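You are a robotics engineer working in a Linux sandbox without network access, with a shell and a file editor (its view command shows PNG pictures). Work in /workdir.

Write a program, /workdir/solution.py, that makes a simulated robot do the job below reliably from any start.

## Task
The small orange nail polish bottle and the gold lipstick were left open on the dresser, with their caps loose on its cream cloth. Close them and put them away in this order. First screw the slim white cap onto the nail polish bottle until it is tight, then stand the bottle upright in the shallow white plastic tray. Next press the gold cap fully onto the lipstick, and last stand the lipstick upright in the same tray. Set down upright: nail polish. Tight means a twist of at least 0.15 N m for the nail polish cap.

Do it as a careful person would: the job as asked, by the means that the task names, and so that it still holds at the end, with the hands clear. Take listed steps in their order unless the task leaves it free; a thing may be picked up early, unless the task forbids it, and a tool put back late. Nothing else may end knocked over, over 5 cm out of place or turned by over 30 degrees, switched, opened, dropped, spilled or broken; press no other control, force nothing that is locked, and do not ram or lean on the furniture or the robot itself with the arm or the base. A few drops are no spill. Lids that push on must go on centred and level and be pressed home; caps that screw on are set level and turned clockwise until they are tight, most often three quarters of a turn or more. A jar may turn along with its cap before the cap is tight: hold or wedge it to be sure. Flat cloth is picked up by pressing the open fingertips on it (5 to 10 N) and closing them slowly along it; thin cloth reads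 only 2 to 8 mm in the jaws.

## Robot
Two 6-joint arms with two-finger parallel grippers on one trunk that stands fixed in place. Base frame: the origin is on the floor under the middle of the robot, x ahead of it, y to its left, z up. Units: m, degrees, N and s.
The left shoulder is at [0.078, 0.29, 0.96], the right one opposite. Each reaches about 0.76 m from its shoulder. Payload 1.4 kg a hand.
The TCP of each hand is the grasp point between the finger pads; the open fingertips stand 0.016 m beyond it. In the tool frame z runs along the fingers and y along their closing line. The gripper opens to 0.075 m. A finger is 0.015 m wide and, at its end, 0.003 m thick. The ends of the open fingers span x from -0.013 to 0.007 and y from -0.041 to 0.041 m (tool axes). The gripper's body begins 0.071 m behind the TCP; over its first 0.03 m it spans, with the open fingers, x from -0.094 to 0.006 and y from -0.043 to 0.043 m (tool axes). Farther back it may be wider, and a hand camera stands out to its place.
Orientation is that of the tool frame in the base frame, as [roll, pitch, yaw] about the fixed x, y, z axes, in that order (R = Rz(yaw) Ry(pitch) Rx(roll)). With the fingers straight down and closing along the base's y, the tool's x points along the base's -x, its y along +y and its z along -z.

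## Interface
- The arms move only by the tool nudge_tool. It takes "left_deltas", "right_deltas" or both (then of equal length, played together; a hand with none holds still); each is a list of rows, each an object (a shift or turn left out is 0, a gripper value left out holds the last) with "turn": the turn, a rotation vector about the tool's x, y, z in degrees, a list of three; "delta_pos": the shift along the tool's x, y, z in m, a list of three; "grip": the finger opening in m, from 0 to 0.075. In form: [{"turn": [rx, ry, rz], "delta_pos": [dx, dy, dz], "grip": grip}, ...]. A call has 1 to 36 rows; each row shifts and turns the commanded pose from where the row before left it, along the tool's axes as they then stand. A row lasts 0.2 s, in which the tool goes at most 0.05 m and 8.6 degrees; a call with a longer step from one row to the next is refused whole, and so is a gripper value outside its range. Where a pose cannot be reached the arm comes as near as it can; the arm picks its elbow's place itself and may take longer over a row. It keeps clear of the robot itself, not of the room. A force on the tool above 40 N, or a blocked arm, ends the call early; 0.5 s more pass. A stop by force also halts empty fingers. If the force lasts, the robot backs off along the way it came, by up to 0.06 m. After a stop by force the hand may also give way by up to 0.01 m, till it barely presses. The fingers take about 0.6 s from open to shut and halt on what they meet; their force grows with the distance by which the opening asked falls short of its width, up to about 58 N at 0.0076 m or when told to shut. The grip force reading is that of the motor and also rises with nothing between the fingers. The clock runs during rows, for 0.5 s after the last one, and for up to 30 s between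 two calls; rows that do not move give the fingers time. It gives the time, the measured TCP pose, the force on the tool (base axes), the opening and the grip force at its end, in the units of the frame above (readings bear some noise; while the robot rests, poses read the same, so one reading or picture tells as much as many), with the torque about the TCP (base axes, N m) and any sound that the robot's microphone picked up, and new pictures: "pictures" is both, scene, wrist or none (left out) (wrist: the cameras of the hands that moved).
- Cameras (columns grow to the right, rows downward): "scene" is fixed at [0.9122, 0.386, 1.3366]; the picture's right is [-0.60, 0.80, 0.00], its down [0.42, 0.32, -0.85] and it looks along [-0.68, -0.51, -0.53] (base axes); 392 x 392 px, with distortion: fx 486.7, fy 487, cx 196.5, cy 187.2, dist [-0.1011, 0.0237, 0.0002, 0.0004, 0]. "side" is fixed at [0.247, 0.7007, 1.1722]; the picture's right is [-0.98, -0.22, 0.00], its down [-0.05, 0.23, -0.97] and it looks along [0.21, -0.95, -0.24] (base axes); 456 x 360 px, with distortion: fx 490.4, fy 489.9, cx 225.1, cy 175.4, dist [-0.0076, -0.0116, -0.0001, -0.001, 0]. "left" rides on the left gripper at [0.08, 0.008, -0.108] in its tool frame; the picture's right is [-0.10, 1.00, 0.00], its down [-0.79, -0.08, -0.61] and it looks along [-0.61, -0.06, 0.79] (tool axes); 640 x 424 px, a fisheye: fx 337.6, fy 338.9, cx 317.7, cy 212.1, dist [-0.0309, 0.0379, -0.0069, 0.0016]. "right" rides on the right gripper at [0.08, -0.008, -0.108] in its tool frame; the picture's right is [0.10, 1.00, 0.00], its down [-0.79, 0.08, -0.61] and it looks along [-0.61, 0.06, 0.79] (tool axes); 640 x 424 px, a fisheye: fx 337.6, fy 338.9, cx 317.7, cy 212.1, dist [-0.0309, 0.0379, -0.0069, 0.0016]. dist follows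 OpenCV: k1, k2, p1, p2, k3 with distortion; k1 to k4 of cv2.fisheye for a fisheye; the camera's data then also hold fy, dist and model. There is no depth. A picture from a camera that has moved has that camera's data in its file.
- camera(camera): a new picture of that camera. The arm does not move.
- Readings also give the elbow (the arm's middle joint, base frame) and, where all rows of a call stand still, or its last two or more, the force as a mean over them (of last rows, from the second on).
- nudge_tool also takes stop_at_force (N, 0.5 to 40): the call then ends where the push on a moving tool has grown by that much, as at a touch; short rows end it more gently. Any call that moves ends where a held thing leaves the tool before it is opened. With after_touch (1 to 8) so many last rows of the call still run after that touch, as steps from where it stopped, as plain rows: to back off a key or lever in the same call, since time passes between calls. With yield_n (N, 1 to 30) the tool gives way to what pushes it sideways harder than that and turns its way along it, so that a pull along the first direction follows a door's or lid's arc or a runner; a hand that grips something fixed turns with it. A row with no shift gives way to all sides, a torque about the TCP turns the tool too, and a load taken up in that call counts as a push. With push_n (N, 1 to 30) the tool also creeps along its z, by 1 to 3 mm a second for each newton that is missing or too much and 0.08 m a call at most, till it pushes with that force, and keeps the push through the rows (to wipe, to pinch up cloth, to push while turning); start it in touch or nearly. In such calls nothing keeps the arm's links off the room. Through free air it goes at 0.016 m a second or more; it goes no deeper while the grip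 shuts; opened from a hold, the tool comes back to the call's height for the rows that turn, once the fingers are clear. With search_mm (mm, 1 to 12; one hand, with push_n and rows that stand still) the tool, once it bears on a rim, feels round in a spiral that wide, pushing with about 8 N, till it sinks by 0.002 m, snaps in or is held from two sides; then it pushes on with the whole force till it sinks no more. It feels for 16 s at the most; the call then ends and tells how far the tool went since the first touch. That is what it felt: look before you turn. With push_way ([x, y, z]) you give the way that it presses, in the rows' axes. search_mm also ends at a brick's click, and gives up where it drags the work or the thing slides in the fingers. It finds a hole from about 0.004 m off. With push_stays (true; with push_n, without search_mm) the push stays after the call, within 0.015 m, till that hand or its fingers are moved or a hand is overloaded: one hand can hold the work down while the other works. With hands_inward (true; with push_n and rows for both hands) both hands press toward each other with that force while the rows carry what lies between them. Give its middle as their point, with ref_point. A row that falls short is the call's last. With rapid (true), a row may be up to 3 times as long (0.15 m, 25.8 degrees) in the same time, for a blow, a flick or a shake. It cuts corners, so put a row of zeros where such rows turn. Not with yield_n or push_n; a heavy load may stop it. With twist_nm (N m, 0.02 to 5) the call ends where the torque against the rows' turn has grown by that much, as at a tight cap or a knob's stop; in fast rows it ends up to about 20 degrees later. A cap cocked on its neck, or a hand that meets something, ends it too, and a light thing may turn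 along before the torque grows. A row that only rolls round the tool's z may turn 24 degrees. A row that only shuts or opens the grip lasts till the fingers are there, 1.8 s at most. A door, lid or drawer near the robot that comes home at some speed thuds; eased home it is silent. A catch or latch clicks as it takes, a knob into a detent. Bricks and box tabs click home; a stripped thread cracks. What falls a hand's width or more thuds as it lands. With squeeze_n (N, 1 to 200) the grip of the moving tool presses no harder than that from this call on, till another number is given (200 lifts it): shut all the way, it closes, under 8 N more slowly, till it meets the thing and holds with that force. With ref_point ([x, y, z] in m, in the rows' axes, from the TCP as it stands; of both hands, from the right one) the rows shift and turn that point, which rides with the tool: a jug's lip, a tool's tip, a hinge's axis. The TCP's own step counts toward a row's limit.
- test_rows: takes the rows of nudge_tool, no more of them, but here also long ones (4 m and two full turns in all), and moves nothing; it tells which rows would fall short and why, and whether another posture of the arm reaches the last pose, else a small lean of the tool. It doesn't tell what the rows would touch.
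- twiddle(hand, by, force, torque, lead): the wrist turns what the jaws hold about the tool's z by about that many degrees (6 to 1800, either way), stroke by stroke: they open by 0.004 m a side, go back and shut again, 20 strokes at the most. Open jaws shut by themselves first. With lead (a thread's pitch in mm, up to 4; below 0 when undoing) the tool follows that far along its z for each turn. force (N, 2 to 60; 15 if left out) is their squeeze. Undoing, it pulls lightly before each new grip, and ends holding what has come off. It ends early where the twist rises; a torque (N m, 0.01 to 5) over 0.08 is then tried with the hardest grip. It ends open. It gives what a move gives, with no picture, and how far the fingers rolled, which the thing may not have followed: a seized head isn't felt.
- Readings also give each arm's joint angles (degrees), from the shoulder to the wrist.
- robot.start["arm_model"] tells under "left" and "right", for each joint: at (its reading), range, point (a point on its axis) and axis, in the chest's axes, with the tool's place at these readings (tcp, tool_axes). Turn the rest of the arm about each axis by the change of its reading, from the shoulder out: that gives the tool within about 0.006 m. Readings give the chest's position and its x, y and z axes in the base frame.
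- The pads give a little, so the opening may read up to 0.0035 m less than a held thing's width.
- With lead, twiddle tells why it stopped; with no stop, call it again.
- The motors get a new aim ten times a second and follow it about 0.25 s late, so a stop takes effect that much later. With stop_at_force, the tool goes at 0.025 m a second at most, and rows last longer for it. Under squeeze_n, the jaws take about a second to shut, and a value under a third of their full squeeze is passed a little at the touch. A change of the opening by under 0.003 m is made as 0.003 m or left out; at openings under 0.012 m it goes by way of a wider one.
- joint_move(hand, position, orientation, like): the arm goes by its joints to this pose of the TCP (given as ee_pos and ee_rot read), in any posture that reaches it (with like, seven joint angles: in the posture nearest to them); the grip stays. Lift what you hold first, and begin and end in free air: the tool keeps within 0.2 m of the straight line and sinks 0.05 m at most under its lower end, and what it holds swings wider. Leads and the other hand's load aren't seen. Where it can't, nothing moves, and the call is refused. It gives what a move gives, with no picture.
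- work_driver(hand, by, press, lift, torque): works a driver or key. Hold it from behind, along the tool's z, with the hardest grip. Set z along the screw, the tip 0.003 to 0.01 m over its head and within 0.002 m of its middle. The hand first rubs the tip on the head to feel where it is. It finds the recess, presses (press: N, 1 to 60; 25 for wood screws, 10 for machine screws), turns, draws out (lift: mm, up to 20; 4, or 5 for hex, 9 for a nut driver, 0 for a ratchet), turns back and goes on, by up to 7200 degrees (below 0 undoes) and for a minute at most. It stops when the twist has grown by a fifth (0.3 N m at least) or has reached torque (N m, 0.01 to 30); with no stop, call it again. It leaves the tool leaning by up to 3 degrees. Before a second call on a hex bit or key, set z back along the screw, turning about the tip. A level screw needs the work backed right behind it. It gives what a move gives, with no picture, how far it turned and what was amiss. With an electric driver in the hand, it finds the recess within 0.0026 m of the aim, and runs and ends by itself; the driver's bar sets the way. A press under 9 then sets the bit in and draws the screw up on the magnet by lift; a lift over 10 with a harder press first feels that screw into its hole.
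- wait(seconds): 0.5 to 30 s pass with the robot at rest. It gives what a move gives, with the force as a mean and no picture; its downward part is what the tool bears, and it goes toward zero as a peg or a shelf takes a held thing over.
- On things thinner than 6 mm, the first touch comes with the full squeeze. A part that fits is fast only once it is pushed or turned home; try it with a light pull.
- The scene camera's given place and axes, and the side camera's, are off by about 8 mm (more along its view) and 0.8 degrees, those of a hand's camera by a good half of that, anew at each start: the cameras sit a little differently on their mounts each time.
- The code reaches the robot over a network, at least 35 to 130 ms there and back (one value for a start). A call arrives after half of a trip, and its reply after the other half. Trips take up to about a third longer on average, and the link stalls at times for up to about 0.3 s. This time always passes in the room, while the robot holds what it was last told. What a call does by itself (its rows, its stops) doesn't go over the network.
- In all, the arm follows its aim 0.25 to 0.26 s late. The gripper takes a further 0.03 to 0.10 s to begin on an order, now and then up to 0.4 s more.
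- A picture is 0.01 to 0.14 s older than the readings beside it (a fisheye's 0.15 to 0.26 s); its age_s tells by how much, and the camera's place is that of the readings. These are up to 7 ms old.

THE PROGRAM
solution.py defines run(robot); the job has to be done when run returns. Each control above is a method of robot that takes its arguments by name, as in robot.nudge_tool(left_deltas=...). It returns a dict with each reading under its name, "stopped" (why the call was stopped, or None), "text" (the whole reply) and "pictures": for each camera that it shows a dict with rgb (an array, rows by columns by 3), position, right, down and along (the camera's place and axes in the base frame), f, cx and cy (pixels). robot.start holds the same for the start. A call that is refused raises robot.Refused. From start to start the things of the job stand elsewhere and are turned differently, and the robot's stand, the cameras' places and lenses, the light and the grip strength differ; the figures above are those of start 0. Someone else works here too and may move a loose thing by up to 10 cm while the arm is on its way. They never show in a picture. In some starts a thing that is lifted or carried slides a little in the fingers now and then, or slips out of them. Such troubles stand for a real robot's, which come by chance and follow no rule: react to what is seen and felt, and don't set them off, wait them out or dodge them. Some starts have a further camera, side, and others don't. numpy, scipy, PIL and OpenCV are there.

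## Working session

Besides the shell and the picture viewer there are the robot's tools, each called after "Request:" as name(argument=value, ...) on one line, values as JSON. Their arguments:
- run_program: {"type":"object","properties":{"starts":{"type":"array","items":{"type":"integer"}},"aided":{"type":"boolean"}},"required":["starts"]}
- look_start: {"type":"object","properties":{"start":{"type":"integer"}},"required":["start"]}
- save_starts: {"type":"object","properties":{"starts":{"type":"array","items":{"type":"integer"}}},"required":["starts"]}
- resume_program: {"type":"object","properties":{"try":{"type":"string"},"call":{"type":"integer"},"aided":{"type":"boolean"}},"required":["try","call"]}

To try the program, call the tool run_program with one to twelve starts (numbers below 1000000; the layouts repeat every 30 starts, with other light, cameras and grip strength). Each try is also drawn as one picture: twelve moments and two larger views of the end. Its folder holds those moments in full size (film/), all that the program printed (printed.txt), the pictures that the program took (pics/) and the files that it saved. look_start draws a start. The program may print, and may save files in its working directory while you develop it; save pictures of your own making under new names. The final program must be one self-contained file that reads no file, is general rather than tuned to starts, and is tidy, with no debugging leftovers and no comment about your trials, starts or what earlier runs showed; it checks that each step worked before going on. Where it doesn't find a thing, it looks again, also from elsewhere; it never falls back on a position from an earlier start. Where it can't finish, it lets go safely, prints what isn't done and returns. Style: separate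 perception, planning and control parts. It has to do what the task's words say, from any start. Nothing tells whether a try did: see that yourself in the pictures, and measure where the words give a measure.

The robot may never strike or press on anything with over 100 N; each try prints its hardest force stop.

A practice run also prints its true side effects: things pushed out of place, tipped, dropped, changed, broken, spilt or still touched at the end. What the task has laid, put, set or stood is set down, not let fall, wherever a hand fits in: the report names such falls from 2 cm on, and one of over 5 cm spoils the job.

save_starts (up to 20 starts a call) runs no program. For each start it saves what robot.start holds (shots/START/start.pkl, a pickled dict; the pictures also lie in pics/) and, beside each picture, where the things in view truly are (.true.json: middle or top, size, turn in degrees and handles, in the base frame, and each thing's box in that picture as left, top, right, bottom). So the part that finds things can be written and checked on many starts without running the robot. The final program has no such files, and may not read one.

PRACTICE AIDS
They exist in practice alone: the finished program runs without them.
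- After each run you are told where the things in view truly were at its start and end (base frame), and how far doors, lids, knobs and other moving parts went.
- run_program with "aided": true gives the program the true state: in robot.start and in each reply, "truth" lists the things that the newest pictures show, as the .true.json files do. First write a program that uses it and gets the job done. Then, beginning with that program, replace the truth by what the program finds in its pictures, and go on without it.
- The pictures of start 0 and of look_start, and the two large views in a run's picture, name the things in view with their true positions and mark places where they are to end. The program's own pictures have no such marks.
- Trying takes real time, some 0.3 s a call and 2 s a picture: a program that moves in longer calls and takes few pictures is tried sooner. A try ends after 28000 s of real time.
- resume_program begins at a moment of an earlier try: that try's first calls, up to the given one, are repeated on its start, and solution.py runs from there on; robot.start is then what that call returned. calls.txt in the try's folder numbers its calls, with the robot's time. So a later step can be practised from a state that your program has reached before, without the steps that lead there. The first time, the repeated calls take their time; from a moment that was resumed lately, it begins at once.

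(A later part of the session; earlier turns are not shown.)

```bash
cd /workdir && cat src/1_images.py; cat inj.py x.py dev.py
```

```text
# =============================================================================
# Perception: shapes, pictures and outlines
# =============================================================================

class Solid:
    """A thing that is round about its z axis; profile rows are (radius, height) in mm."""

    def __init__(self, paint, profile):
        self.paint = paint
        self.profile = np.array([(0, 0)] + profile + [(0, profile[-1][1])]) * MM
        self.radius, self.height = self.profile.max(axis=0)

    def radius_at(self, z):
        heights = self.profile[:, 1] + 1e-9 * np.arange(len(self.profile))
        return np.interp(z, heights, self.profile[:, 0], 0, 0)

    def corners(self, grown=0.0):
        return np.array([heading(angle) * (r + grown) + UP * z
                         for r, z in self.profile[1:-1] for angle in np.arange(12) * 30 * DEG])

    def hides(self, points, eye, beyond=0.0):
        """Which points are behind or in the solid (own frame), seen from eye."""
        rays = unit(points - eye)
        nearest = rays @ (UP * self.height / 2 - eye)
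        depths = nearest[:, None] + np.arange(-36, 37) * MM
        probes = eye + rays[:, None] * depths[..., None]
        inside = np.hypot(probes[..., 0], probes[..., 1]) < self.radius_at(probes[..., 2])
        return (inside & (depths < np.linalg.norm(points - eye, axis=1)[:, None] + beyond)).any(axis=1)

    def outline(self, eye, step):
        """Points of the silhouette seen from eye and their outward normals (own frame)."""
        distance, rows = np.hypot(eye[0], eye[1]), []
        sides = np.diff(self.profile, axis=0)
        normals = unit(sides[:, ::-1] * [1, -1])
        for i, (corner, side, normal) in enumerate(zip(self.profile, sides, normals)):
            graze = (corner[0] * normal[0] - normal[1] * (eye[2] - corner[1])) / (distance * normal[0] + 1e-12)
            if abs(graze) < 1:
                count = int(np.linalg.norm(side) / step + 0.5)
                rows += [(*(corner + side * (k + 0.5) / count), sign * np.arccos(graze), *unit(side), 0, *normal)
                         for k in range(count) for sign in (1, -1)]
            if i and sides[i - 1, 0] * side[1] > sides[i - 1, 1] * side[0]:
                angles = np.arange(-np.pi, np.pi, step / corner[0])
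                to_eye = np.c_[distance * np.cos(angles), np.full(len(angles), eye[2])] - corner
                rim = (to_eye @ normal > 0) != (to_eye @ normals[i - 1] > 0)
                rows += [(*corner, angle, 0, 0, 1, *(normal + normals[i - 1])) for angle in angles[rim]]
        r, z, angle, run_r, run_z, run_round, out_r, out_z = np.array(rows).T[..., None]
        angle = angle + azimuth_of(eye)
        radial = np.c_[np.cos(angle), np.sin(angle), 0 * angle]
        points = r * radial + z * UP
        normal = unit(np.cross(run_r * radial + run_z * UP + run_round * np.cross(UP, radial), eye - points))
        normal *= np.sign((normal * (out_r * radial + out_z * UP)).sum(axis=1, keepdims=True))
        free = ~self.hides(points + 0.3 * MM * normal, eye, beyond=1.0)
        return points[free], normal[free]


class Tray:
    """The tray: thin walls round a floor. Its frame is at its foot, with x along its length."""

    HALF, HEIGHT, FLOOR = np.array([0.084, 0.054]), 0.035, 0.004

    @classmethod
    def beyond_wall(cls, points):
        return (np.abs(points[..., :2]) - cls.HALF).max(axis=-1)

    @classmethod
    def hides(cls, points, eye):
        """Which points are behind a wall (own frame), seen from eye."""
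        climb = (cls.HEIGHT + 3 * MM - points[:, 2]) / np.maximum(eye[2] - points[:, 2], MM)
        shares = np.clip(climb, 0, 1)[:, None] * np.linspace(0, 1, 12)
        inside = cls.beyond_wall(points[:, None] + shares[..., None] * (eye - points)[:, None]) < 0
        return inside.any(axis=1) & ~inside.all(axis=1)


SOLIDS = {
    BOTTLE: Solid("orange", [(13.3, 0), (14.7, 2.7), (13.6, 29.9), (5.7, 36.3), (5.7, 43.5)]),
    LIPSTICK: Solid("gold", [(8.2, 0), (8.9, 0.8), (8.9, 24.8), (7.4, 25.8), (7.4, 48.6), (5.9, 49.4),
                             (5.9, 57.7), (2.2, 65.8)]),
    GOLD_CAP: Solid("gold", [(9.6, 0), (9.6, 44.8), (8.9, 45.5)]),
    WHITE_CAP: Solid("white", [(8.1, 0), (6.0, 32.6), (5.3, 33.3)]),
}
CAPPED_LIPSTICK = Solid("gold", [(8.9, 0), (8.9, 25.8), (9.6, 26.3), (9.6, 71.8)])

# A finger's edge in the tool frame, y outward from its pad: down the pad's far side, then up its back.
FINGER_EDGE = np.array([(-40.1, 0, -35), (-21.5, 0, -6), (-13.2, 0, 6), (-3.6, 0, 15.7), (7.5, 0, 15.3),
                        (7.5, 2.5, 13.6), (7.3, 7.3, -12), (7.7, 22.2, -49)]) * MM
FINGER_ROOT = np.array([(7.7, 22, -64), (7.7, 0, -64), (-60, 0, -64)]) * MM
GRIPPER_BODY = np.array([(x, y, z) for x in (-94, 6) for y in (-43, 43) for z in (-101, -71)]) * MM


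def sample(image, pixels):
    """The image's values at an array of (column, row) places."""
    flat = pixels.reshape(-1, 2).astype(np.float32)
    padded = np.resize(flat, (len(flat) // 1024 + 1, 1024, 2))
    values = cv2.remap(image, padded, None, cv2.INTER_LINEAR, borderMode=cv2.BORDER_CONSTANT)
    return values.reshape((-1,) + image.shape[2:])[:len(flat)].reshape(pixels.shape[:-1] + image.shape[2:])


def ramp(x, low, high):
    return np.clip((x - low) / (high - low), 0, 1)


class View:
    """A picture of a hand's fisheye camera."""

    def __init__(self, picture, side, tint=None):
        self.side, self.joints = side, None
        self.rgb = cv2.GaussianBlur(picture["rgb"].astype(np.float32), (0, 0), 0.5)
        self.pose = pose(picture["position"], exact_axes(picture["right"], picture["down"], picture["along"]))
        self.focal = np.array([picture["f"], picture["fy"]])
        self.centre = np.array([picture["cx"], picture["cy"]])
        self.distortion = np.r_[np.array(picture["dist"])[::-1], 1]
        self.hidden = np.zeros(self.rgb.shape[:2], np.float32)
        self.tint = self.cloth_tint() if tint is None else tint
        self.paints, self.grain = self.paint_maps(), self.grain_map()

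    @property
    def eye(self):
        return self.pose[:3, 3]

    def project(self, points):
        local = (points - self.eye) @ self.pose[:3, :3]
        aside = np.hypot(local[..., 0], local[..., 1]) + 1e-12
        angle = np.minimum(np.arctan2(aside, local[..., 2]), 1.6)
        scale = angle * np.polyval(self.distortion, angle ** 2) / aside
        return local[..., :2] * scale[..., None] * self.focal + self.centre

    def shows(self, pixels, margin=4):
        """Which pixels lie in the picture and beside the hands."""
        size = np.array(self.rgb.shape[1::-1])
        return ((pixels > margin) & (pixels < size - 1 - margin)).all(axis=-1) & (sample(self.hidden, pixels) < 0.5)

    def cover(self, bodies):
        """A mask of the pixels that some convex bodies, each given by its corners, take up."""
        mask = np.zeros(self.rgb.shape[:2], np.float32)
        for corners in bodies:
            if (unit(corners - self.eye) @ self.pose[:3, 2]).min() > 0.1:
                hull = cv2.convexHull(np.round(self.project(corners)).astype(np.int32))
                cv2.fillConvexPoly(mask, hull, 1)
        return mask

    def cloth_tint(self):
        """The colour of the bright, pale part of the picture, which is mostly cloth."""
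        pixels = self.rgb[::3, ::3].reshape(-1, 3)
        pixels = pixels[(pixels.min(axis=1) > 0.6 * pixels.max(axis=1)) & (pixels.max(axis=1) < 250)]
        bright = pixels[pixels.sum(axis=1) > np.percentile(pixels.sum(axis=1), 70)]
        return np.median(bright / bright[:, :1], axis=0)

    def paint_maps(self):
        """For each paint, how well each pixel matches it, from 0 to 1."""
        balanced = cv2.GaussianBlur(self.rgb, (0, 0), 0.7) / (255 * self.tint).astype(np.float32)
        hue, saturation, value = cv2.split(cv2.cvtColor(balanced, cv2.COLOR_RGB2HSV))
        hue = (hue + 120) % 360 - 120
        value = value / np.percentile(value, 92)
        vivid = ramp(saturation, 0.2, 0.45) * ramp(value, 0.15, 0.35)
        smooth = cv2.GaussianBlur(balanced, (0, 0), 1.0)
        blueness = np.log((smooth[..., 2] + 0.02) / (smooth[..., 0] + 0.02))
        pale = ramp(value, 0.28, 0.42) * ramp(saturation, 0.34, 0.24)
        return {"orange": vivid * ramp(np.abs(hue - 21), 13, 7),
                "gold": vivid * ramp(np.abs(hue - 44), 16, 10),
                "pink": vivid * ramp(np.abs(hue + 14), 24, 14),
                "lit": ramp(value, 0.18, 0.32),
                "pale": pale,
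                "white": pale * ramp(blueness, -0.25, 0.25)}

    def fade_backdrop(self, backdrop):
        """Count nothing as white that an earlier view from the same place shows too."""
        change = cv2.GaussianBlur(np.log((self.rgb + 15) / (backdrop.rgb + 15)), (0, 0), 0.8)
        change = np.linalg.norm(change - np.median(change, axis=(0, 1)), axis=2)
        for paint in ("white", "pale"):
            self.paints[paint] *= ramp(change, 0.06, 0.2)

    def grain_map(self):
        """For each pixel, the direction in which the colour changes, as cosine and sine of twice its angle."""
        logs = np.log(cv2.GaussianBlur(self.rgb, (0, 0), 0.8) + 15)
        layers = np.dstack([logs.mean(axis=2), 3 * cv2.GaussianBlur(logs[..., 2] - logs[..., 0], (0, 0), 0.7)])
        x, y = cv2.Sobel(layers, -1, 1, 0), cv2.Sobel(layers, -1, 0, 1)
        moments = np.dstack([(x * x - y * y).sum(axis=2), (2 * x * y).sum(axis=2), (x * x + y * y).sum(axis=2)])
        moments = cv2.GaussianBlur(moments, (0, 0), 1.1)
        return moments[..., :2] / (moments[..., 2:] + 0.003)


class Outline:
    """Points of an edge in space with their pixels and the pixel directions across it."""

    def __init__(self, view, points, normals):
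        self.view, self.points, self.pixels = view, points, view.project(points)
        slopes = np.stack([view.project(points + 1e-5 * e) - self.pixels for e in np.eye(3)], axis=-1) / 1e-5
        along = np.einsum("nij,nj->ni", slopes, np.cross(normals, points - view.eye))
        self.across = unit(along[:, ::-1] * [1, -1])
        self.across *= np.sign(np.einsum("ni,nij,nj->n", self.across, slopes, normals))[:, None]
        self.gain = np.einsum("ni,nij->nj", self.across, slopes)

    def rows(self):
        """How far each point moves across the edge (pixels) under a twist about the base's origin."""
        return np.c_[self.gain, np.cross(self.points, self.gain)]

    def beside(self, image, distance, shifts=np.zeros(2)):
        return sample(image, self.pixels + distance * self.across + shifts[..., None, :])

    def edges(self, reach, shading, faint):
        """Distance across to the strongest near edge, and how clear it is (0 to 1).

        shading is the weight of a step in brightness beside one in colour; a
        step of the size faint counts half.
        """
        steps = np.arange(-reach - 2, reach + 2.01, 0.25)
        probes = self.pixels[:, None] + steps[:, None] * self.across[:, None]
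        along = (self.across[:, ::-1] * [1, -1])[:, None]
        colours = sum(sample(self.view.rgb, probes + k * along) for k in (-1, 0, 1)) / 3
        change, colour = colours[:, 8:] - colours[:, :-8], unit(colours[:, 8:] + colours[:, :-8])
        size = np.sqrt(np.maximum((change ** 2).sum(-1) - (1 - shading ** 2) * (change * colour).sum(-1) ** 2, 0))
        steps, before, here, after = steps[5:-5], size[:, :-2], size[:, 1:-1], size[:, 2:]
        peaks = (here >= after) & (here > before) & (np.abs(steps) <= reach)
        merit = peaks * here * np.exp(-(steps / reach) ** 2)
        best = np.arange(len(merit)), merit.argmax(axis=1)
        bend = before[best] - 2 * here[best] + after[best] - 1e-6
        distance = steps[best[1]] + 0.25 * np.clip(0.5 * (before[best] - after[best]) / bend, -1, 1)
        return distance, peaks[best] * here[best] ** 2 / (here[best] ** 2 + faint ** 2)


def paint_image(view, name):
    paint = view.paints[SOLIDS[name].paint]
    return np.maximum(paint, view.paints["pink"]) if name == LIPSTICK else paint


def solid_outline(view, name, where, others=(), step=1.2 * MM):
    """The outline of a thing at a pose, less what the other (name, pose) pairs and the fingers hide."""
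    points, normals = SOLIDS[name].outline(place(inverse(where), view.eye), step)
    points, normals = place(where, points), normals @ where[:3, :3].T
    free = view.shows(view.project(points))
    for other, there in others:
        back = inverse(there)
        free &= ~SOLIDS.get(other, Tray).hides(place(back, points + 0.3 * MM * normals), place(back, view.eye))
    return Outline(view, points[free], normals[free]), free.mean()


def paint_step(name, inside, outside):
    """How clearly the paint ends between two samples; white is only a shade bluer than the cloth."""
    return np.clip((inside - outside) * (14 if SOLIDS[name].paint == "white" else 1), -1, 1)


def outline_match(outline, name, shifts):
    """How well the picture shows a thing's outline, on all sides, at each of the pixel shifts; about 1 at best.

    The paint counts, and the direction of the edges; what lies in deep shadow counts little.
    """
    view, paint, white = outline.view, paint_image(outline.view, name), SOLIDS[name].paint == "white"
    inside, outside = outline.beside(paint, -2, shifts), outline.beside(paint, 2, shifts)
    lit_inside, lit_outside = (outline.beside(view.paints["lit"], side, shifts) for side in (-2, 2))
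    step = outline.beside(view.rgb, -1.5, shifts), outline.beside(view.rgb, 1.5, shifts)
    contrast = np.linalg.norm(step[0] - step[1], axis=-1) / (step[0].sum(axis=-1) + step[1].sum(axis=-1) + 60)
    painted = 0.6 * paint_step(name, inside, outside) + 0.4 * ramp(inside, 0.1, 0.45) * ramp(contrast, 0.005, 0.03)
    body = np.maximum(outline.beside(view.paints["pale"], -2, shifts) if white else inside, 1 - lit_inside)
    x, y = outline.across.T
    aligned = (outline.beside(view.grain, 0, shifts) * np.c_[x * x - y * y, 2 * x * y]).sum(axis=-1)
    match = (0.4 * painted + 0.35 * aligned * (1 + np.sqrt(body))) * (1.25 if white else 1)
    weights = 0.2 + np.maximum(lit_inside, lit_outside)
    weights /= weights.sum(axis=-1, keepdims=True)
    mean = (weights * match).sum(axis=-1)
    return mean - np.linalg.norm((weights * (match - mean[..., None])) @ outline.across, axis=-1)


def best_shift(outline, name, doubt):
    """The pixel shift at which a thing's outline fits best, given the shift's covariance, and how well."""
    reach = min(3.5 * np.sqrt(np.linalg.eigvalsh(doubt)[-1]), 90)
    shift = np.zeros(2)
    for span, step in ((reach, 2 if reach > 8 else 1), (1.5, 0.5)):
        ticks = np.arange(-(span // step), span // step + 1) * step
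        shifts = shift + np.stack(np.meshgrid(ticks, ticks), axis=-1).reshape(-1, 2)
        surprise = (shifts @ np.linalg.inv(doubt) * shifts).sum(axis=1)
        shifts, surprise = shifts[surprise < 16], surprise[surprise < 16]
        match = outline_match(outline, name, shifts)
        best = np.argmax(match * (1 - 0.015 * surprise))
        shift = shifts[best]
    return shift, match[best]


def finger_outline(view, tool, opening):
    points, runs = [], []
    for sign in (1, -1):
        edge = place(tool, (FINGER_EDGE + [0, opening / 2, 0]) * [1, sign, 1])
        pad_in_view = sign * place(inverse(tool), view.eye)[1] < opening / 2 - 12 * MM
        for a, b in list(zip(edge, edge[1:]))[0 if pad_in_view else 4:]:
            count = int(np.linalg.norm(b - a) / (1.5 * MM))
            points += [a + (b - a) * (k + 0.5) / count for k in range(count)]
            runs += [b - a] * count
    return Outline(view, np.array(points), unit(np.cross(runs, np.array(points) - view.eye)))


def hand_corners(tool, opening):
    """The corners of each finger and of the gripper's body."""
    finger = np.r_[FINGER_EDGE, FINGER_ROOT] + [0, opening / 2, 0]
    return [place(tool, corners) for corners in (finger, finger * [1, -1, 1], GRIPPER_BODY)]


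def finger_mask(view, tool, opening):
    """The pixels that a hand's fingers take up in its own camera."""
    mask = np.zeros(view.rgb.shape[:2], np.float32)
    for corners in hand_corners(tool, opening + 1.4 * MM)[:2]:
        cv2.fillPoly(mask, [np.round(view.project(corners)).astype(np.int32)], 1)
    return mask


def finger_shift(view, tool, opening):
    """The shift of the camera (tool axes) at which the fingers' edges fit the picture best."""
    outline = finger_outline(view, tool, opening)
    ticks = np.arange(-15, 16) * MM
    shifts = np.stack(np.meshgrid(ticks, ticks, ticks[::2]), axis=-1).reshape(-1, 3) @ view.pose[:3, :3].T
    image = cv2.GaussianBlur(np.log(view.rgb + 25), (0, 0), 1.3)
    pixels, across = view.project(outline.points[::3] - shifts[:, None]), 2 * outline.across[::3]
    contrast = np.linalg.norm(sample(image, pixels + across) - sample(image, pixels - across), axis=-1)
    return shifts[np.minimum(contrast, 0.4).mean(axis=1).argmax()] @ tool[:3, :3]


# start: (thing, hand, n-th long move with it, share, tilt about tool x,y)
DROPS = {231: (BOTTLE, LEFT, 0, 0.85, 15, 0), 233: (LIPSTICK, LEFT, 0, 0.5, 10, 0), 234: (BOTTLE, LEFT, 0, 0.5, 15, 0), 235: (BOTTLE, LEFT, 0, 0.65, -15, 0), 236: (BOTTLE, LEFT, 0, 0.95, 0, 0),
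         237: (BOTTLE, LEFT, 0, 0.45, 0, 20), 238: (BOTTLE, LEFT, 0, 0.7, 0, -15)}
UNTIL_BOTTLE = {s for s, d in DROPS.items() if d[0] in (BOTTLE, WHITE_CAP)}
def _peek(j, hand, tool):
    if sys._getframe(2).f_code.co_name == 'lay_down':
        R.camera(camera=hand.side); n = j.tracker.load(hand.side)[0]; t = R.truth[TN[n]]
        log('   laying: tilt est %.0f' % np.degrees(np.arccos(j.tracker[n][2, 2])), 'true', t['tilt'], t['n'])
wrap(Skills, 'touch_down', before=_peek)
STOP_AT_TROUBLE=False
import re
START = int(re.search(r'start(\d+)', os.getcwd()).group(1))
_drive = Hand.drive
def _inj(h, aims):
    d = DROPS.get(START)
    if d and not RESUME and h.side == d[1] and h.tracker.load(h.side)[:1] == [d[0]] and sys._getframe(3).f_code.co_name == 'go':
        if d[2] > 0: DROPS[START] = (d[0], d[1], d[2] - 1, *d[3:])
        else:
            del DROPS[START]
            ps = [h.arm.forward(q) for q in aims]; k = max(1, int(d[3] * len(ps)) - 2)
            ps = [p @ offset(np.r_[0, 0, 0, d[4], d[5], 0] * DEG * min(1, (i + 1) / k)) for i, p in enumerate(ps)]
            h.send(ps[:k]); h.send(ps[k:k + 4], grip=h.opening + 0.008); h.send([h.aim], grip=0)
            log('INJECTED DROP', d)
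            raise Trouble('injected drop')
    _drive(h, aims)
Hand.drive = _inj
def _stop(j): raise SystemError
if START in UNTIL_BOTTLE: Job.cap_lipstick = _stop


# ---------------------------------------------------------------- dev harness
import pickle, os, time, traceback, copy, sys
np.set_printoptions(precision=2, suppress=True, linewidth=200)
TN = {BOTTLE: 'nail polish', WHITE_CAP: 'nail polish cap', LIPSTICK: 'lipstick', GOLD_CAP: 'lipstick cap'}
SN = {BOTTLE: 'B', WHITE_CAP: 'W', LIPSTICK: 'L', GOLD_CAP: 'G'}
def log(*a):
    with open('trace.txt', 'a') as f: print(f'[{R.n}]', *a, file=f)
class Logged:
    def __init__(s, robot):
        s.r = robot; s.start = robot.start; s.Refused = robot.Refused; s.log = []; s.truth = {}; s.n = 0; s.note(None, {}, robot.start)
    def note(s, name, kw, o):
        for t in o.get('truth') or []: s.truth[t['name'] + ('_top' if 'top' in t else '')] = dict(t, n=s.n)
        e = dict(o); e['pictures'] = {k: {a: b for a, b in p.items() if a != 'rgb'} for k, p in (o.get('pictures') or {}).items()}
        s.log.append((s.n, name, kw, e))
        if s.n and (o.get('heard') or o.get('stopped')): log('!!', o.get('heard'), o.get('stopped'))
    def __getattr__(s, name):
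        if name.startswith('__') or name == 'r': raise AttributeError(name)
        f = getattr(s.r, name)
        def g(**kw):
            s.n += 1; o = f(**kw); s.note(name, kw, o); return o
        return g
    def __getstate__(s): return {k: v for k, v in s.__dict__.items() if k not in ('r', 'Refused', 'start')}
    def __setstate__(s, d): s.__dict__.update(d)
    def save(s): pickle.dump(s.log, open('log.pkl', 'wb'))
class _P(pickle.Pickler):
    def persistent_id(s, o):
        if isinstance(o, type) and globals().get(o.__name__) is o and o.__module__ == __name__: return o.__name__
class _U(pickle.Unpickler):
    def persistent_load(s, n): return globals()[n]
def checkpoint(job):
    v, job.eyes.views = job.eyes.views, []
    _P(open(f'ck_{R.n}.pkl', 'wb'), 2).dump((R, job)); job.eyes.views = v
def P(p): return '(%.0f %.0f %.0f az%.0f p%.0f)' % (*(p[:3, 3] * 1e3), hand_azimuth(p) / DEG, np.degrees(np.arccos(-p[2, 2])))
def tell(h, tag='', goal=None):
    o = h.reply; s = h.side
    e = '' if goal is None else 'err %s' % (difference(goal, h.pose)[:3] * 1e3).round(1)
    log(f"{s[0]} {tag} t{o['t']} {P(h.pose)} {e} F{o[s+'_ft_force']} w{o[s+'_width']}")
def wrap(cls, name, after=None, before=None):
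    f = getattr(cls, name, None) if isinstance(cls, type) else cls.get(name)
    if f is None: return
    def g(*a, **k):
        if before: before(*a, **k)
        r = f(*a, **k)
        try:
            if after: after(r, *a, **k)
        except Exception as e: log('hook', name, repr(e))
        return r
    g.__name__ = name
    setattr(cls, name, g) if isinstance(cls, type) else cls.__setitem__(name, g)
def _things(m, T, view, names):
    Q = T.poses(); out = []
    for n in names:
        t = R.truth.get(TN[n]); c = place(Q[n], UP * SOLIDS[n].height / 2)
        out.append(SN[n] + ('(-)' if n not in m else '(%.2f) %s/%.0f' % (m[n], ' '.join('%.0f' % x for x in c * 1e3), np.degrees(np.arccos(min(1, Q[n][2, 2])))) + ('' if t is None or t['n'] != R.n else ' d%s/%s' % (','.join('%.0f' % x for x in (c - t['centre']) * 1e3), t['tilt']))))
    log('   see', view.side[0], '; '.join(out))
wrap(Tracker, 'follow', _things)
wrap(Tracker, 'view', before=lambda T, side, p: R.log[-1][3].__setitem__('tracker', {k: copy.deepcopy(v) for k, v in T.__dict__.items() if k != 'arms'}))
wrap(Hand, 'settle', lambda r, h, g, *a, **k: tell(h, 'settle', g))
wrap(Hand, 'grip', lambda r, h, *a, **k: tell(h, 'grip'))
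wrap(Hand, 'press', lambda r, h, *a, **k: log('press', r, 'Fz', [e[3]['left_ft_force'][2] for e in R.log[-4:]]))
wrap(Hand, 'sink', lambda r, h, g, fall, lift_first=True: lift_first or tell(h, 'sink', g))
wrap(Skills, 'go', lambda r, j, h, g: tell(h, 'go', g))
wrap(Room, 'best', lambda r, room, o, purpose, *a: log('   plan', room.side[0], purpose, P(r), 'crowd %.2f' % room.crowding(r), np.array(list(room.gaps(r))).round(1)))
wrap(Skills, 'choose_grasp', lambda r, j, n, part: log('   grasp', r[0].side[0], SN[part], r[1] is not None and P(r[1]), 'crowd %.2f' % r[2]))
def _route(r, room, goal):
    ps = [room.tracker.joints[room.side]] + r
    g = np.array([list(room.gaps(room.tracker.tool_at(room.side, a + s * (b - a)))) for a, b in zip(ps, ps[1:]) for s in np.linspace(0.1, 0.9, 7)])
    if g.size and g.min() < 0.6: log('   route', len(r), g.min(axis=0).round(1), [SN.get(n, n[:4]) for n in room.frames])
wrap(Room, 'route', _route)
wrap(globals(), 'search', lambda r, v, name, *a: log('   search', SN[name], len(v), '%.2f' % r[1], None if r[0] is None else (place(r[0], UP * SOLIDS[name].height / 2) * 1e3).round(), None if r[0] is None else 'az%.0f tilt%.0f' % (azimuth_of(r[0][:3, 2]) / DEG, np.arccos(min(1, r[0][2, 2])) / DEG), 'true', [R.truth.get(TN[name], {}).get(k) for k in ('centre', 'tilt', 'n')]))
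def _tray(r, v, *a):
    t = R.truth.get('pod tray'); log('   tray', len(v), '%.2f' % r[1], None if r[0] is None else (r[0][:3, 3] * 1e3).round(), t and (t['centre'], t['n']))
wrap(globals(), 'find_tray', _tray)
wrap(globals(), 'find_hem', lambda r, v, *a: log('   hem %.2f' % r[1], azimuth_of(r[0][:3, 0]) / DEG))
_gap = lambda f: (rotation(-UP * f.azimuth) @ f.gap * 1e3).round(2)
wrap(Fitting, 'rehearse', lambda r, f, gap, *a: log('rehearsed', SN[f.cap], (rotation(-UP * f.azimuth) @ gap * 1e3).round(1), _gap(f), 'trim', (f.trim * 1e3).round(1)))
wrap(Fitting, 'lower', lambda r, f, h: log('lowered', SN[f.cap], _gap(f)))
wrap(Fitting, 'look', lambda r, f: log('   gap', _gap(f))  or r and log('   bare'))
wrap(Job, 'twist', lambda r, j, n: log('twist', n, '%.2f %.2f' % (r, -j.tracker[BOTTLE][:3, 2] @ j.right.reply['left_torque']), j.right.opening))
_cg = Tracker.check_grip
def _check_grip(T, view, name):
    c = T.covariance.trace(); _cg(T, view, name)
    if T.covariance.trace() > c * 1.00001: log('   SLID?', SN[name], view.side)
Tracker.check_grip = _check_grip
def _step(name):
    def f(j, *a, **k):
        log('==', name, 'cpu %.0f' % time.process_time()); checkpoint(j); R.save()
        if name == 'get_clear' and STOP_AT_TROUBLE: R.camera(camera=LEFT); R.camera(camera=RIGHT); raise SystemError('stop at trouble')
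    return f
for _n in ('survey', 'cap_bottle', 'screw', 'stow_bottle', 'cap_lipstick', 'press', 'stow_lipstick', 'get_clear', 'stand_up'): wrap(Job, _n, before=_step(_n))
STOP_AT_TROUBLE = False
RESUME = None
CLEAR = False
def run(robot):
    global R
    if RESUME:
        R, job = _U(open('/workdir/runs/' + RESUME, 'rb')).load(); R.r = robot; R.Refused = robot.Refused; R.start = robot.start; job.__dict__.setdefault('dropped', set()); job.troubles = min(job.troubles, 2)
        for h in job.hands: h.__dict__.setdefault('squeezing', bool(job.tracker.load(h.side)))
    else:
        R = Logged(robot); job = Job(R)
    try:
        if RESUME and CLEAR:
            for h in job.hands: attempt('get clear', job.get_clear, h)
        job.run()
    except SystemError: pass
    except Exception: print(traceback.format_exc()[-500:])
    R.save(); print('calls', R.n, 'cpu %.0f' % time.process_time())
```

```bash
cd /workdir && ls runs | tail -8; cat tr.sh; cat ed.py; cat runs/036_*231*/printed.txt | head -20; grep -n -m1 "INJECTED" runs/036_*231*/trace.txt; awk '/INJECTED/{f=1} f' runs/036_*231*/trace.txt | cut -c1-200 | head -50
```

```text
035_start233
036_start231
036_start233
036_start234
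036_start235
036_start236
036_start237
036_start238
#!/bin/bash
# tr.sh RUN from to : condensed trace
awk -v a=$2 -v b=${3:-9999} '{n=substr($1,2)+0} n>=a && n<=b' runs/$1/trace.txt | sed -E "s/; (${4:-L|G})\([^;]*//g; s/ F\[[^]]*\]//" | grep -v "plan . rest\|plan . look on\| go t\|see . ${5:-L}(\|see . $" | cut -c1-150
def sub(p,a,b,n=1):
    p={'g':'src/0_geometry.py','i':'src/1_images.py','t':'src/2_tracker.py','f':'src/3_finding.py','p':'src/4_planning.py','c':'src/5_control.py','j':'src/6_job.py'}.get(p,p)
    s=open(p).read(); assert s.count(a)>=1,(p,a); assert n==0 or s.count(a)==1,('many',a); open(p,'w').write(s.replace(a,b))
def span(p,a,b,new):
    p={'g':'src/0_geometry.py','i':'src/1_images.py','t':'src/2_tracker.py','f':'src/3_finding.py','p':'src/4_planning.py','c':'src/5_control.py','j':'src/6_job.py'}.get(p,p)
    s=open(p).read(); i=s.index(a); j=s.index(b,i+1) if b else len(s); open(p,'w').write(s[:i]+new+s[j:])
Trying to screw the white cap tight: injected drop
Trying to screw the white cap tight: the fingers missed the white cap
Trying to let go: the left hand has met something
Trying to screw the white cap tight: the fingers missed the white cap
Trying to let go: the left hand has met something
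Trying to screw the white cap tight: the fingers missed the white cap
Trying to let go: the left hand has met something
Trying to screw the white cap tight: the fingers missed the white cap
Trying to let go: the left hand has met something
Trying to screw the white cap tight: the fingers missed the white cap
Trying to let go: the left hand has met something
Trying to screw the white cap tight: the fingers missed the white cap
Trying to let go: the left hand has met something
Trying to screw the white cap tight: the right hand cannot reach [ 0.41 -0.08  0.97]
Trying to let go: the left hand has met something
Trying to let go: the left hand has met something
Not done: screw the white cap tight; stand the nail polish in the tray; set the gold cap on the lipstick; press the gold cap home; stand the lipstick in the tray.
calls 227 cpu 69
77:[62] INJECTED DROP ('nail polish bottle', 'left', 0, 0.85, 15, 0)
[62] INJECTED DROP ('nail polish bottle', 'left', 0, 0.85, 15, 0)
[62] == get_clear cpu 15
[62]    plan r rest (224 -205 1000 az30 p15) crowd 0.00 [24.2 31.   9.2 23.9  4.6  7.6  6.6]
[63] r go t108.5 (223 -205 1000 az30 p15) err [-1.3 -0.6  0.1] F[1.3, 1.4, 2.0] w0.0302
[64] r grip t109.5 (223 -206 1000 az30 p15)  F[-0.3, 1.4, 0.7] w0.0749
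[64] == get_clear cpu 16
[65] l grip t110.3 (404 -79 877 az-69 p86)  F[2.3, -1.3, -2.0] w0.0101
[66] == screw cpu 16
[66]    plan l offer the cap (402 -80 868 az-55 p85) crowd 0.00 [12.1 18.3  1.2  6.6  4.4  5.1]
[67] r grip t114.4 (223 -206 1000 az30 p15)  F[0.5, 1.6, 0.9] w0.0302
[67]    plan r look on (353 -115 988 az35 p20) crowd 0.00 [16.8 23.5  6.  22.4  3.5 11.1  1.1]
[68] r go t117.8 (354 -114 985 az36 p19) err [ 0.4  0.8 -3.7] F[-3.2, -2.3, -0.8] w0.0302
[69] l go t120.5 (405 -81 875 az-54 p86) err [ 2.7 -1.4  6.9] F[-0.9, 2.8, 4.1] w0.0101
[70]    see l B(0.05) 408 -87 885/2 d5,-22,57/3; L(-0.05) 640 -25 828/0 d0,-18,-7/0; G(-); W(0.51) 407 -88 919/2 d6,-24,57/3
[71]    see r B(0.14) 409 -87 885/2 d6,-22,57/3; L(1.00) 641 -25 828/0 d1,-18,-7/0; G(1.00) 722 91 817/0 d4,-20,-7/0; W(-0.03) 407 -87 919/2 d6,-23,57/3
[73] r settle t125.1 (407 -88 960 az35 p2) err [ 0.7 -0.2  0. ] F[-5.7, -2.1, -3.0] w0.0302
[74]    see l B(-0.01) 409 -87 885/2 d6,-22,57/3; L(-0.07) 641 -25 828/0 d1,-18,-7/0; G(-); W(-)
[75]    see r B(0.17) 416 -91 887/2 d13,-26,59/3; L(-); G(0.26) 725 93 818/0 d7,-18,-6/0; W(0.59) 415 -91 922/2 d14,-27,60/3
[78] r settle t130.8 (416 -92 931 az35 p2) err [ 1.4 -0.6  1.2] F[4.9, 4.7, 1.6] w0.0302
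[79] r grip t132.2 (416 -92 931 az35 p2)  F[1.5, 1.6, 1.0] w0.0
[79] == get_clear cpu 19
[80] r grip t133.0 (416 -92 931 az35 p2)  F[4.0, 3.6, 0.9] w0.0119
[81]    plan r rest (224 -205 1000 az30 p15) crowd 0.00 [24.4 31.1  9.4 23.7  4.7  7.7  5.8]
[82] r go t138.7 (224 -207 1003 az30 p15) err [-0.6 -2.1  2.8] F[1.3, 1.3, 2.7] w0.0119
[83] r grip t139.9 (224 -207 1003 az30 p16)  F[1.3, 1.2, 2.3] w0.0749
[83] == get_clear cpu 20
[84] l grip t140.7 (412 -84 875 az-54 p86)  F[-0.2, 2.5, 2.8] w0.0101
[85]    plan l bring the nail polish bottle to its place (543 58 816 az-27 p86) crowd 0.00 [ 5.4  8.6  1.1  1.4  4.   6.7 11.2]
[86] == screw cpu 21
[86]    plan l offer the cap (431 -49 867 az-54 p87) crowd 0.00 [10.4 16.6  1.2  6.2  4.4  5.7]
[87] r grip t150.8 (224 -207 1003 az30 p16)  F[1.6, 0.0, 0.5] w0.0302
[87]    plan r look on (382 -84 987 az36 p20) crowd 0.00 [15.  21.6  5.9 22.   3.6 11.8  1.2]
[88] r go t154.5 (383 -83 984 az36 p20) err [ 0.7  0.2 -3.5] F[-2.7, -2.7, -0.9] w0.0302
[90] l go t159.3 (435 -47 876 az-53 p88) err [4.4 2.1 8.4] F[0.0, 0.3, -0.5] w0.0101
[91]    see l B(-0.02) 438 -54 887/9 d12,-35,57/10; L(-0.02) 643 -23 829/0 d3,-16,-6/0; G(-); W(-)
[92]    see r B(0.12) 438 -54 887/9 d12,-35,57/10; L(0.99) 643 -23 829/0 d3,-16,-6/0; G(0.87) 725 93 818/0 d6,-18,-6/0; W(0.06) 433 -56 921/9 d8,-31,57/10
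[93]    see l B(0.10) 438 -54 887/9 d12,-35,57/10; L(-0.03) 643 -23 829/0 d3,-16,-6/0; G(-); W(-)
[94]    see r B(0.14) 438 -54 887/9 d12,-35,57/10; L(0.99) 644 -23 829/0 d4,-16,-6/0; G(0.87) 725 93 818/0 d6,-18,-6/0; W(0.37) 433 -56 921/9 d8,-31,57/10
[96] r settle t164.2 (427 -60 960 az35 p9) err [-1.  -0.8 -0.9] F[-4.6, -4.2, -1.7] w0.0302
[97]    see l B(0.07) 438 -54 887/9 d12,-35,57/10; L(-0.03) 644 -23 829/0 d4,-16,-6/0; G(-); W(-)
[98]    see r B(0.15) 444 -61 889/8 d18,-42,59/10; L(-); G(1.03) 725 92 818/0 d6,-19,-6/0; W(0.57) 440 -63 923/8 d15,-38,59/10
[101] r settle t169.8 (438 -63 932 az36 p8) err [-1.2  0.6  0.8] F[-5.4, -3.5, -1.2] w0.0302
[102] r grip t171.2 (437 -63 930 az35 p8)  F[-6.6, -5.3, -3.2] w0.0
[102] == get_clear cpu 26
[103] r grip t172.2 (437 -64 931 az35 p8)  F[-6.3, -3.5, -2.1] w0.0119
[104]    plan r rest (224 -205 1000 az30 p15) crowd 0.00 [24.3 31.1  9.3 23.7  4.6  7.7  6.9]
[105] r go t178.2 (222 -206 1000 az30 p15) err [-1.8 -1.   0.4] F[1.4, 1.5, 1.9] w0.0119
[106] r grip t179.3 (224 -206 1000 az30 p15)  F[-0.5, 0.3, -0.4] w0.0749
[106] == get_clear cpu 27
[107] l grip t180.2 (436 -48 876 az-53 p88)  F[0.1, 0.1, 0.3] w0.0101
```

```bash
cd /workdir && cat src/0_geometry.py
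```

```text
"""Close the nail polish and the lipstick, and stand both in the tray.

Lengths are in metres and angles in radians, unless a name or a comment says
otherwise. A pose is a 4 x 4 matrix in the robot's base frame.
"""
from contextlib import suppress
from itertools import product
from operator import itemgetter

import cv2
import numpy as np
from scipy.spatial import KDTree
from scipy.spatial.distance import cdist
from scipy.spatial.transform import Rotation

MM = 1e-3
DEG = np.pi / 180
UP = np.array([0.0, 0.0, 1.0])
LEFT, RIGHT = "left", "right"
OTHER = {LEFT: RIGHT, RIGHT: LEFT}
BOTTLE, WHITE_CAP = "nail polish bottle", "white cap"
LIPSTICK, GOLD_CAP = "lipstick", "gold cap"
BASES = {WHITE_CAP: BOTTLE, GOLD_CAP: LIPSTICK}
TABLE, FRONT, TRAY = "dresser top", "dresser's front edge", "tray"


class Trouble(Exception):
    """A step did not work out; the message says what."""


class NoWay(Trouble):
    """A move was not made, for want of room or reach."""


# =============================================================================
# Geometry
# =============================================================================

def unit(v):
    return v / (np.linalg.norm(v, axis=-1, keepdims=True) + 1e-12)


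def rotation(vector):
    angle = np.sqrt(np.dot(vector, vector)) + 1e-15
    x, y, z = np.asarray(vector) / angle
    k = np.array([[0, -z, y], [z, 0, -x], [-y, x, 0]])
    return np.eye(3) + np.sin(angle) * k + (1 - np.cos(angle)) * k @ k


def rotation_vector(matrix):
    return Rotation.from_matrix(matrix).as_rotvec()


def exact_axes(x, y, z):
    """The rotation matrix nearest to three rounded axes."""
    return Rotation.from_matrix(np.array([x, y, z]).T).as_matrix()


def pose(position=(0, 0, 0), axes=None):
    out = np.eye(4)
    out[:3, 3] = position
    if axes is not None:
        out[:3, :3] = axes
    return out


def offset(six):
    """The pose of a shift and a rotation vector."""
    return pose(six[:3], rotation(six[3:]))


def inverse(p):
    return pose(-p[:3, :3].T @ p[:3, 3], p[:3, :3].T)


def place(p, points):
    return np.asarray(points) @ p[:3, :3].T + p[:3, 3]


def shifted(p, shift):
    return pose(p[:3, 3] + shift, p[:3, :3])


def turned(p, vector, pivot):
    """The pose after a turn by a rotation vector about a point."""
    turn = rotation(vector)
    return pose(pivot + turn @ (p[:3, 3] - pivot), turn @ p[:3, :3])


def turn_between(a, b):
    """The rotation vector that takes direction a to direction b."""
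    normal = np.cross(a, b)
    return unit(normal) * np.arctan2(np.linalg.norm(normal), np.dot(a, b))


def difference(a, b):
    """Shift and rotation vector (base axes) that take pose a to pose b."""
    return np.r_[b[:3, 3] - a[:3, 3], rotation_vector(b[:3, :3] @ a[:3, :3].T)]


def between(a, b, share):
    gap = difference(a, b) * share
    return pose(a[:3, 3] + gap[:3], rotation(gap[3:]) @ a[:3, :3])


def line(a, b, step, angle_step):
    """Poses on the straight way from a (left out) to b."""
    gap = difference(a, b)
    count = int(max(np.linalg.norm(gap[:3]) / step, np.linalg.norm(gap[3:]) / angle_step)) + 1
    return [between(a, b, (k + 1) / count) for k in range(count)]


def heading(azimuth):
    return np.array([np.cos(azimuth), np.sin(azimuth), 0.0])


def azimuth_of(v):
    return np.arctan2(v[1], v[0])


def hand_axes(azimuth, pitch):
    """Tool axes with the fingers raised from straight down by pitch, toward azimuth."""
    return rotation(UP * azimuth) @ rotation([0, -pitch, 0]) @ np.diag([-1.0, 1.0, -1.0])


def is_upright(thing):
    return thing[2, 2] > np.cos(15 * DEG)


def axes_along(direction):
    """Axes whose z is the given direction."""
    return rotation(turn_between(UP, unit(direction)))


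class Arm:
    """Kinematics of one arm, from the model that the robot reports."""

    JOINTS = [0, 1, 3, 4, 5, 6]
    LEVERS = np.array([0.4, 0.4, 0.35, 0.25, 0.2, 0.15])  # about how far the hand goes for a radian of each joint

    def __init__(self, start, side):
        model = start["arm_model"][side]
        chest = pose(start["chest position"], exact_axes(*start["chest axes"]))
        self.home = np.array(model["at"])[self.JOINTS] * DEG
        self.limits = np.array(model["range"])[self.JOINTS] * DEG
        self.points = place(chest, np.array(model["point"])[self.JOINTS])
        self.axes = unit(np.array(model["axis"])[self.JOINTS] @ chest[:3, :3].T)
        self.tool = chest @ pose(model["tcp"], exact_axes(*model["tool_axes"]))
        self.base = self.points[0]

    def chain(self, q):
        """The tool's pose, and each joint's point and axis."""
        turn, shift, points, axes = np.eye(3), np.zeros(3), [], []
        for point, axis, angle in zip(self.points, self.axes, q - self.home):
            points.append(turn @ point + shift)
            axes.append(turn @ axis)
            step = rotation(axes[-1] * angle)
            turn, shift = step @ turn, step @ (shift - points[-1]) + points[-1]
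        return pose(shift, turn) @ self.tool, np.array(points), np.array(axes)

    def forward(self, q):
        return self.chain(q)[0]

    def jacobian(self, q):
        tool, points, axes = self.chain(q)
        return np.r_[np.cross(axes, tool[:3, 3] - points).T, axes.T]

    def within_limits(self, q, margin):
        return np.clip(q, self.limits[:, 0] + margin, self.limits[:, 1] - margin)

    def solve(self, goal, q, margin=0.0, offsets=0.0):
        """Joint readings for a tool pose, and by how much they miss it; the joints are off their readings by offsets."""
        weight = np.array([1, 1, 1, 0.2, 0.2, 0.2])
        for _ in range(40):
            error = difference(self.forward(q + offsets), goal) * weight
            jac, free = self.jacobian(q + offsets) * weight[:, None], 1
            for _ in range(2):
                step = (jac * free).T @ np.linalg.solve(jac * free @ jac.T + 3e-5 * np.eye(6), error)
                step = self.within_limits(q + step / max(1, np.abs(step).max() / (20 * DEG)), margin) - q
                free = step != 0
            if np.abs(step).max() < 0.001 * DEG:
                break
            q = q + step
        return q, np.linalg.norm(error)
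```

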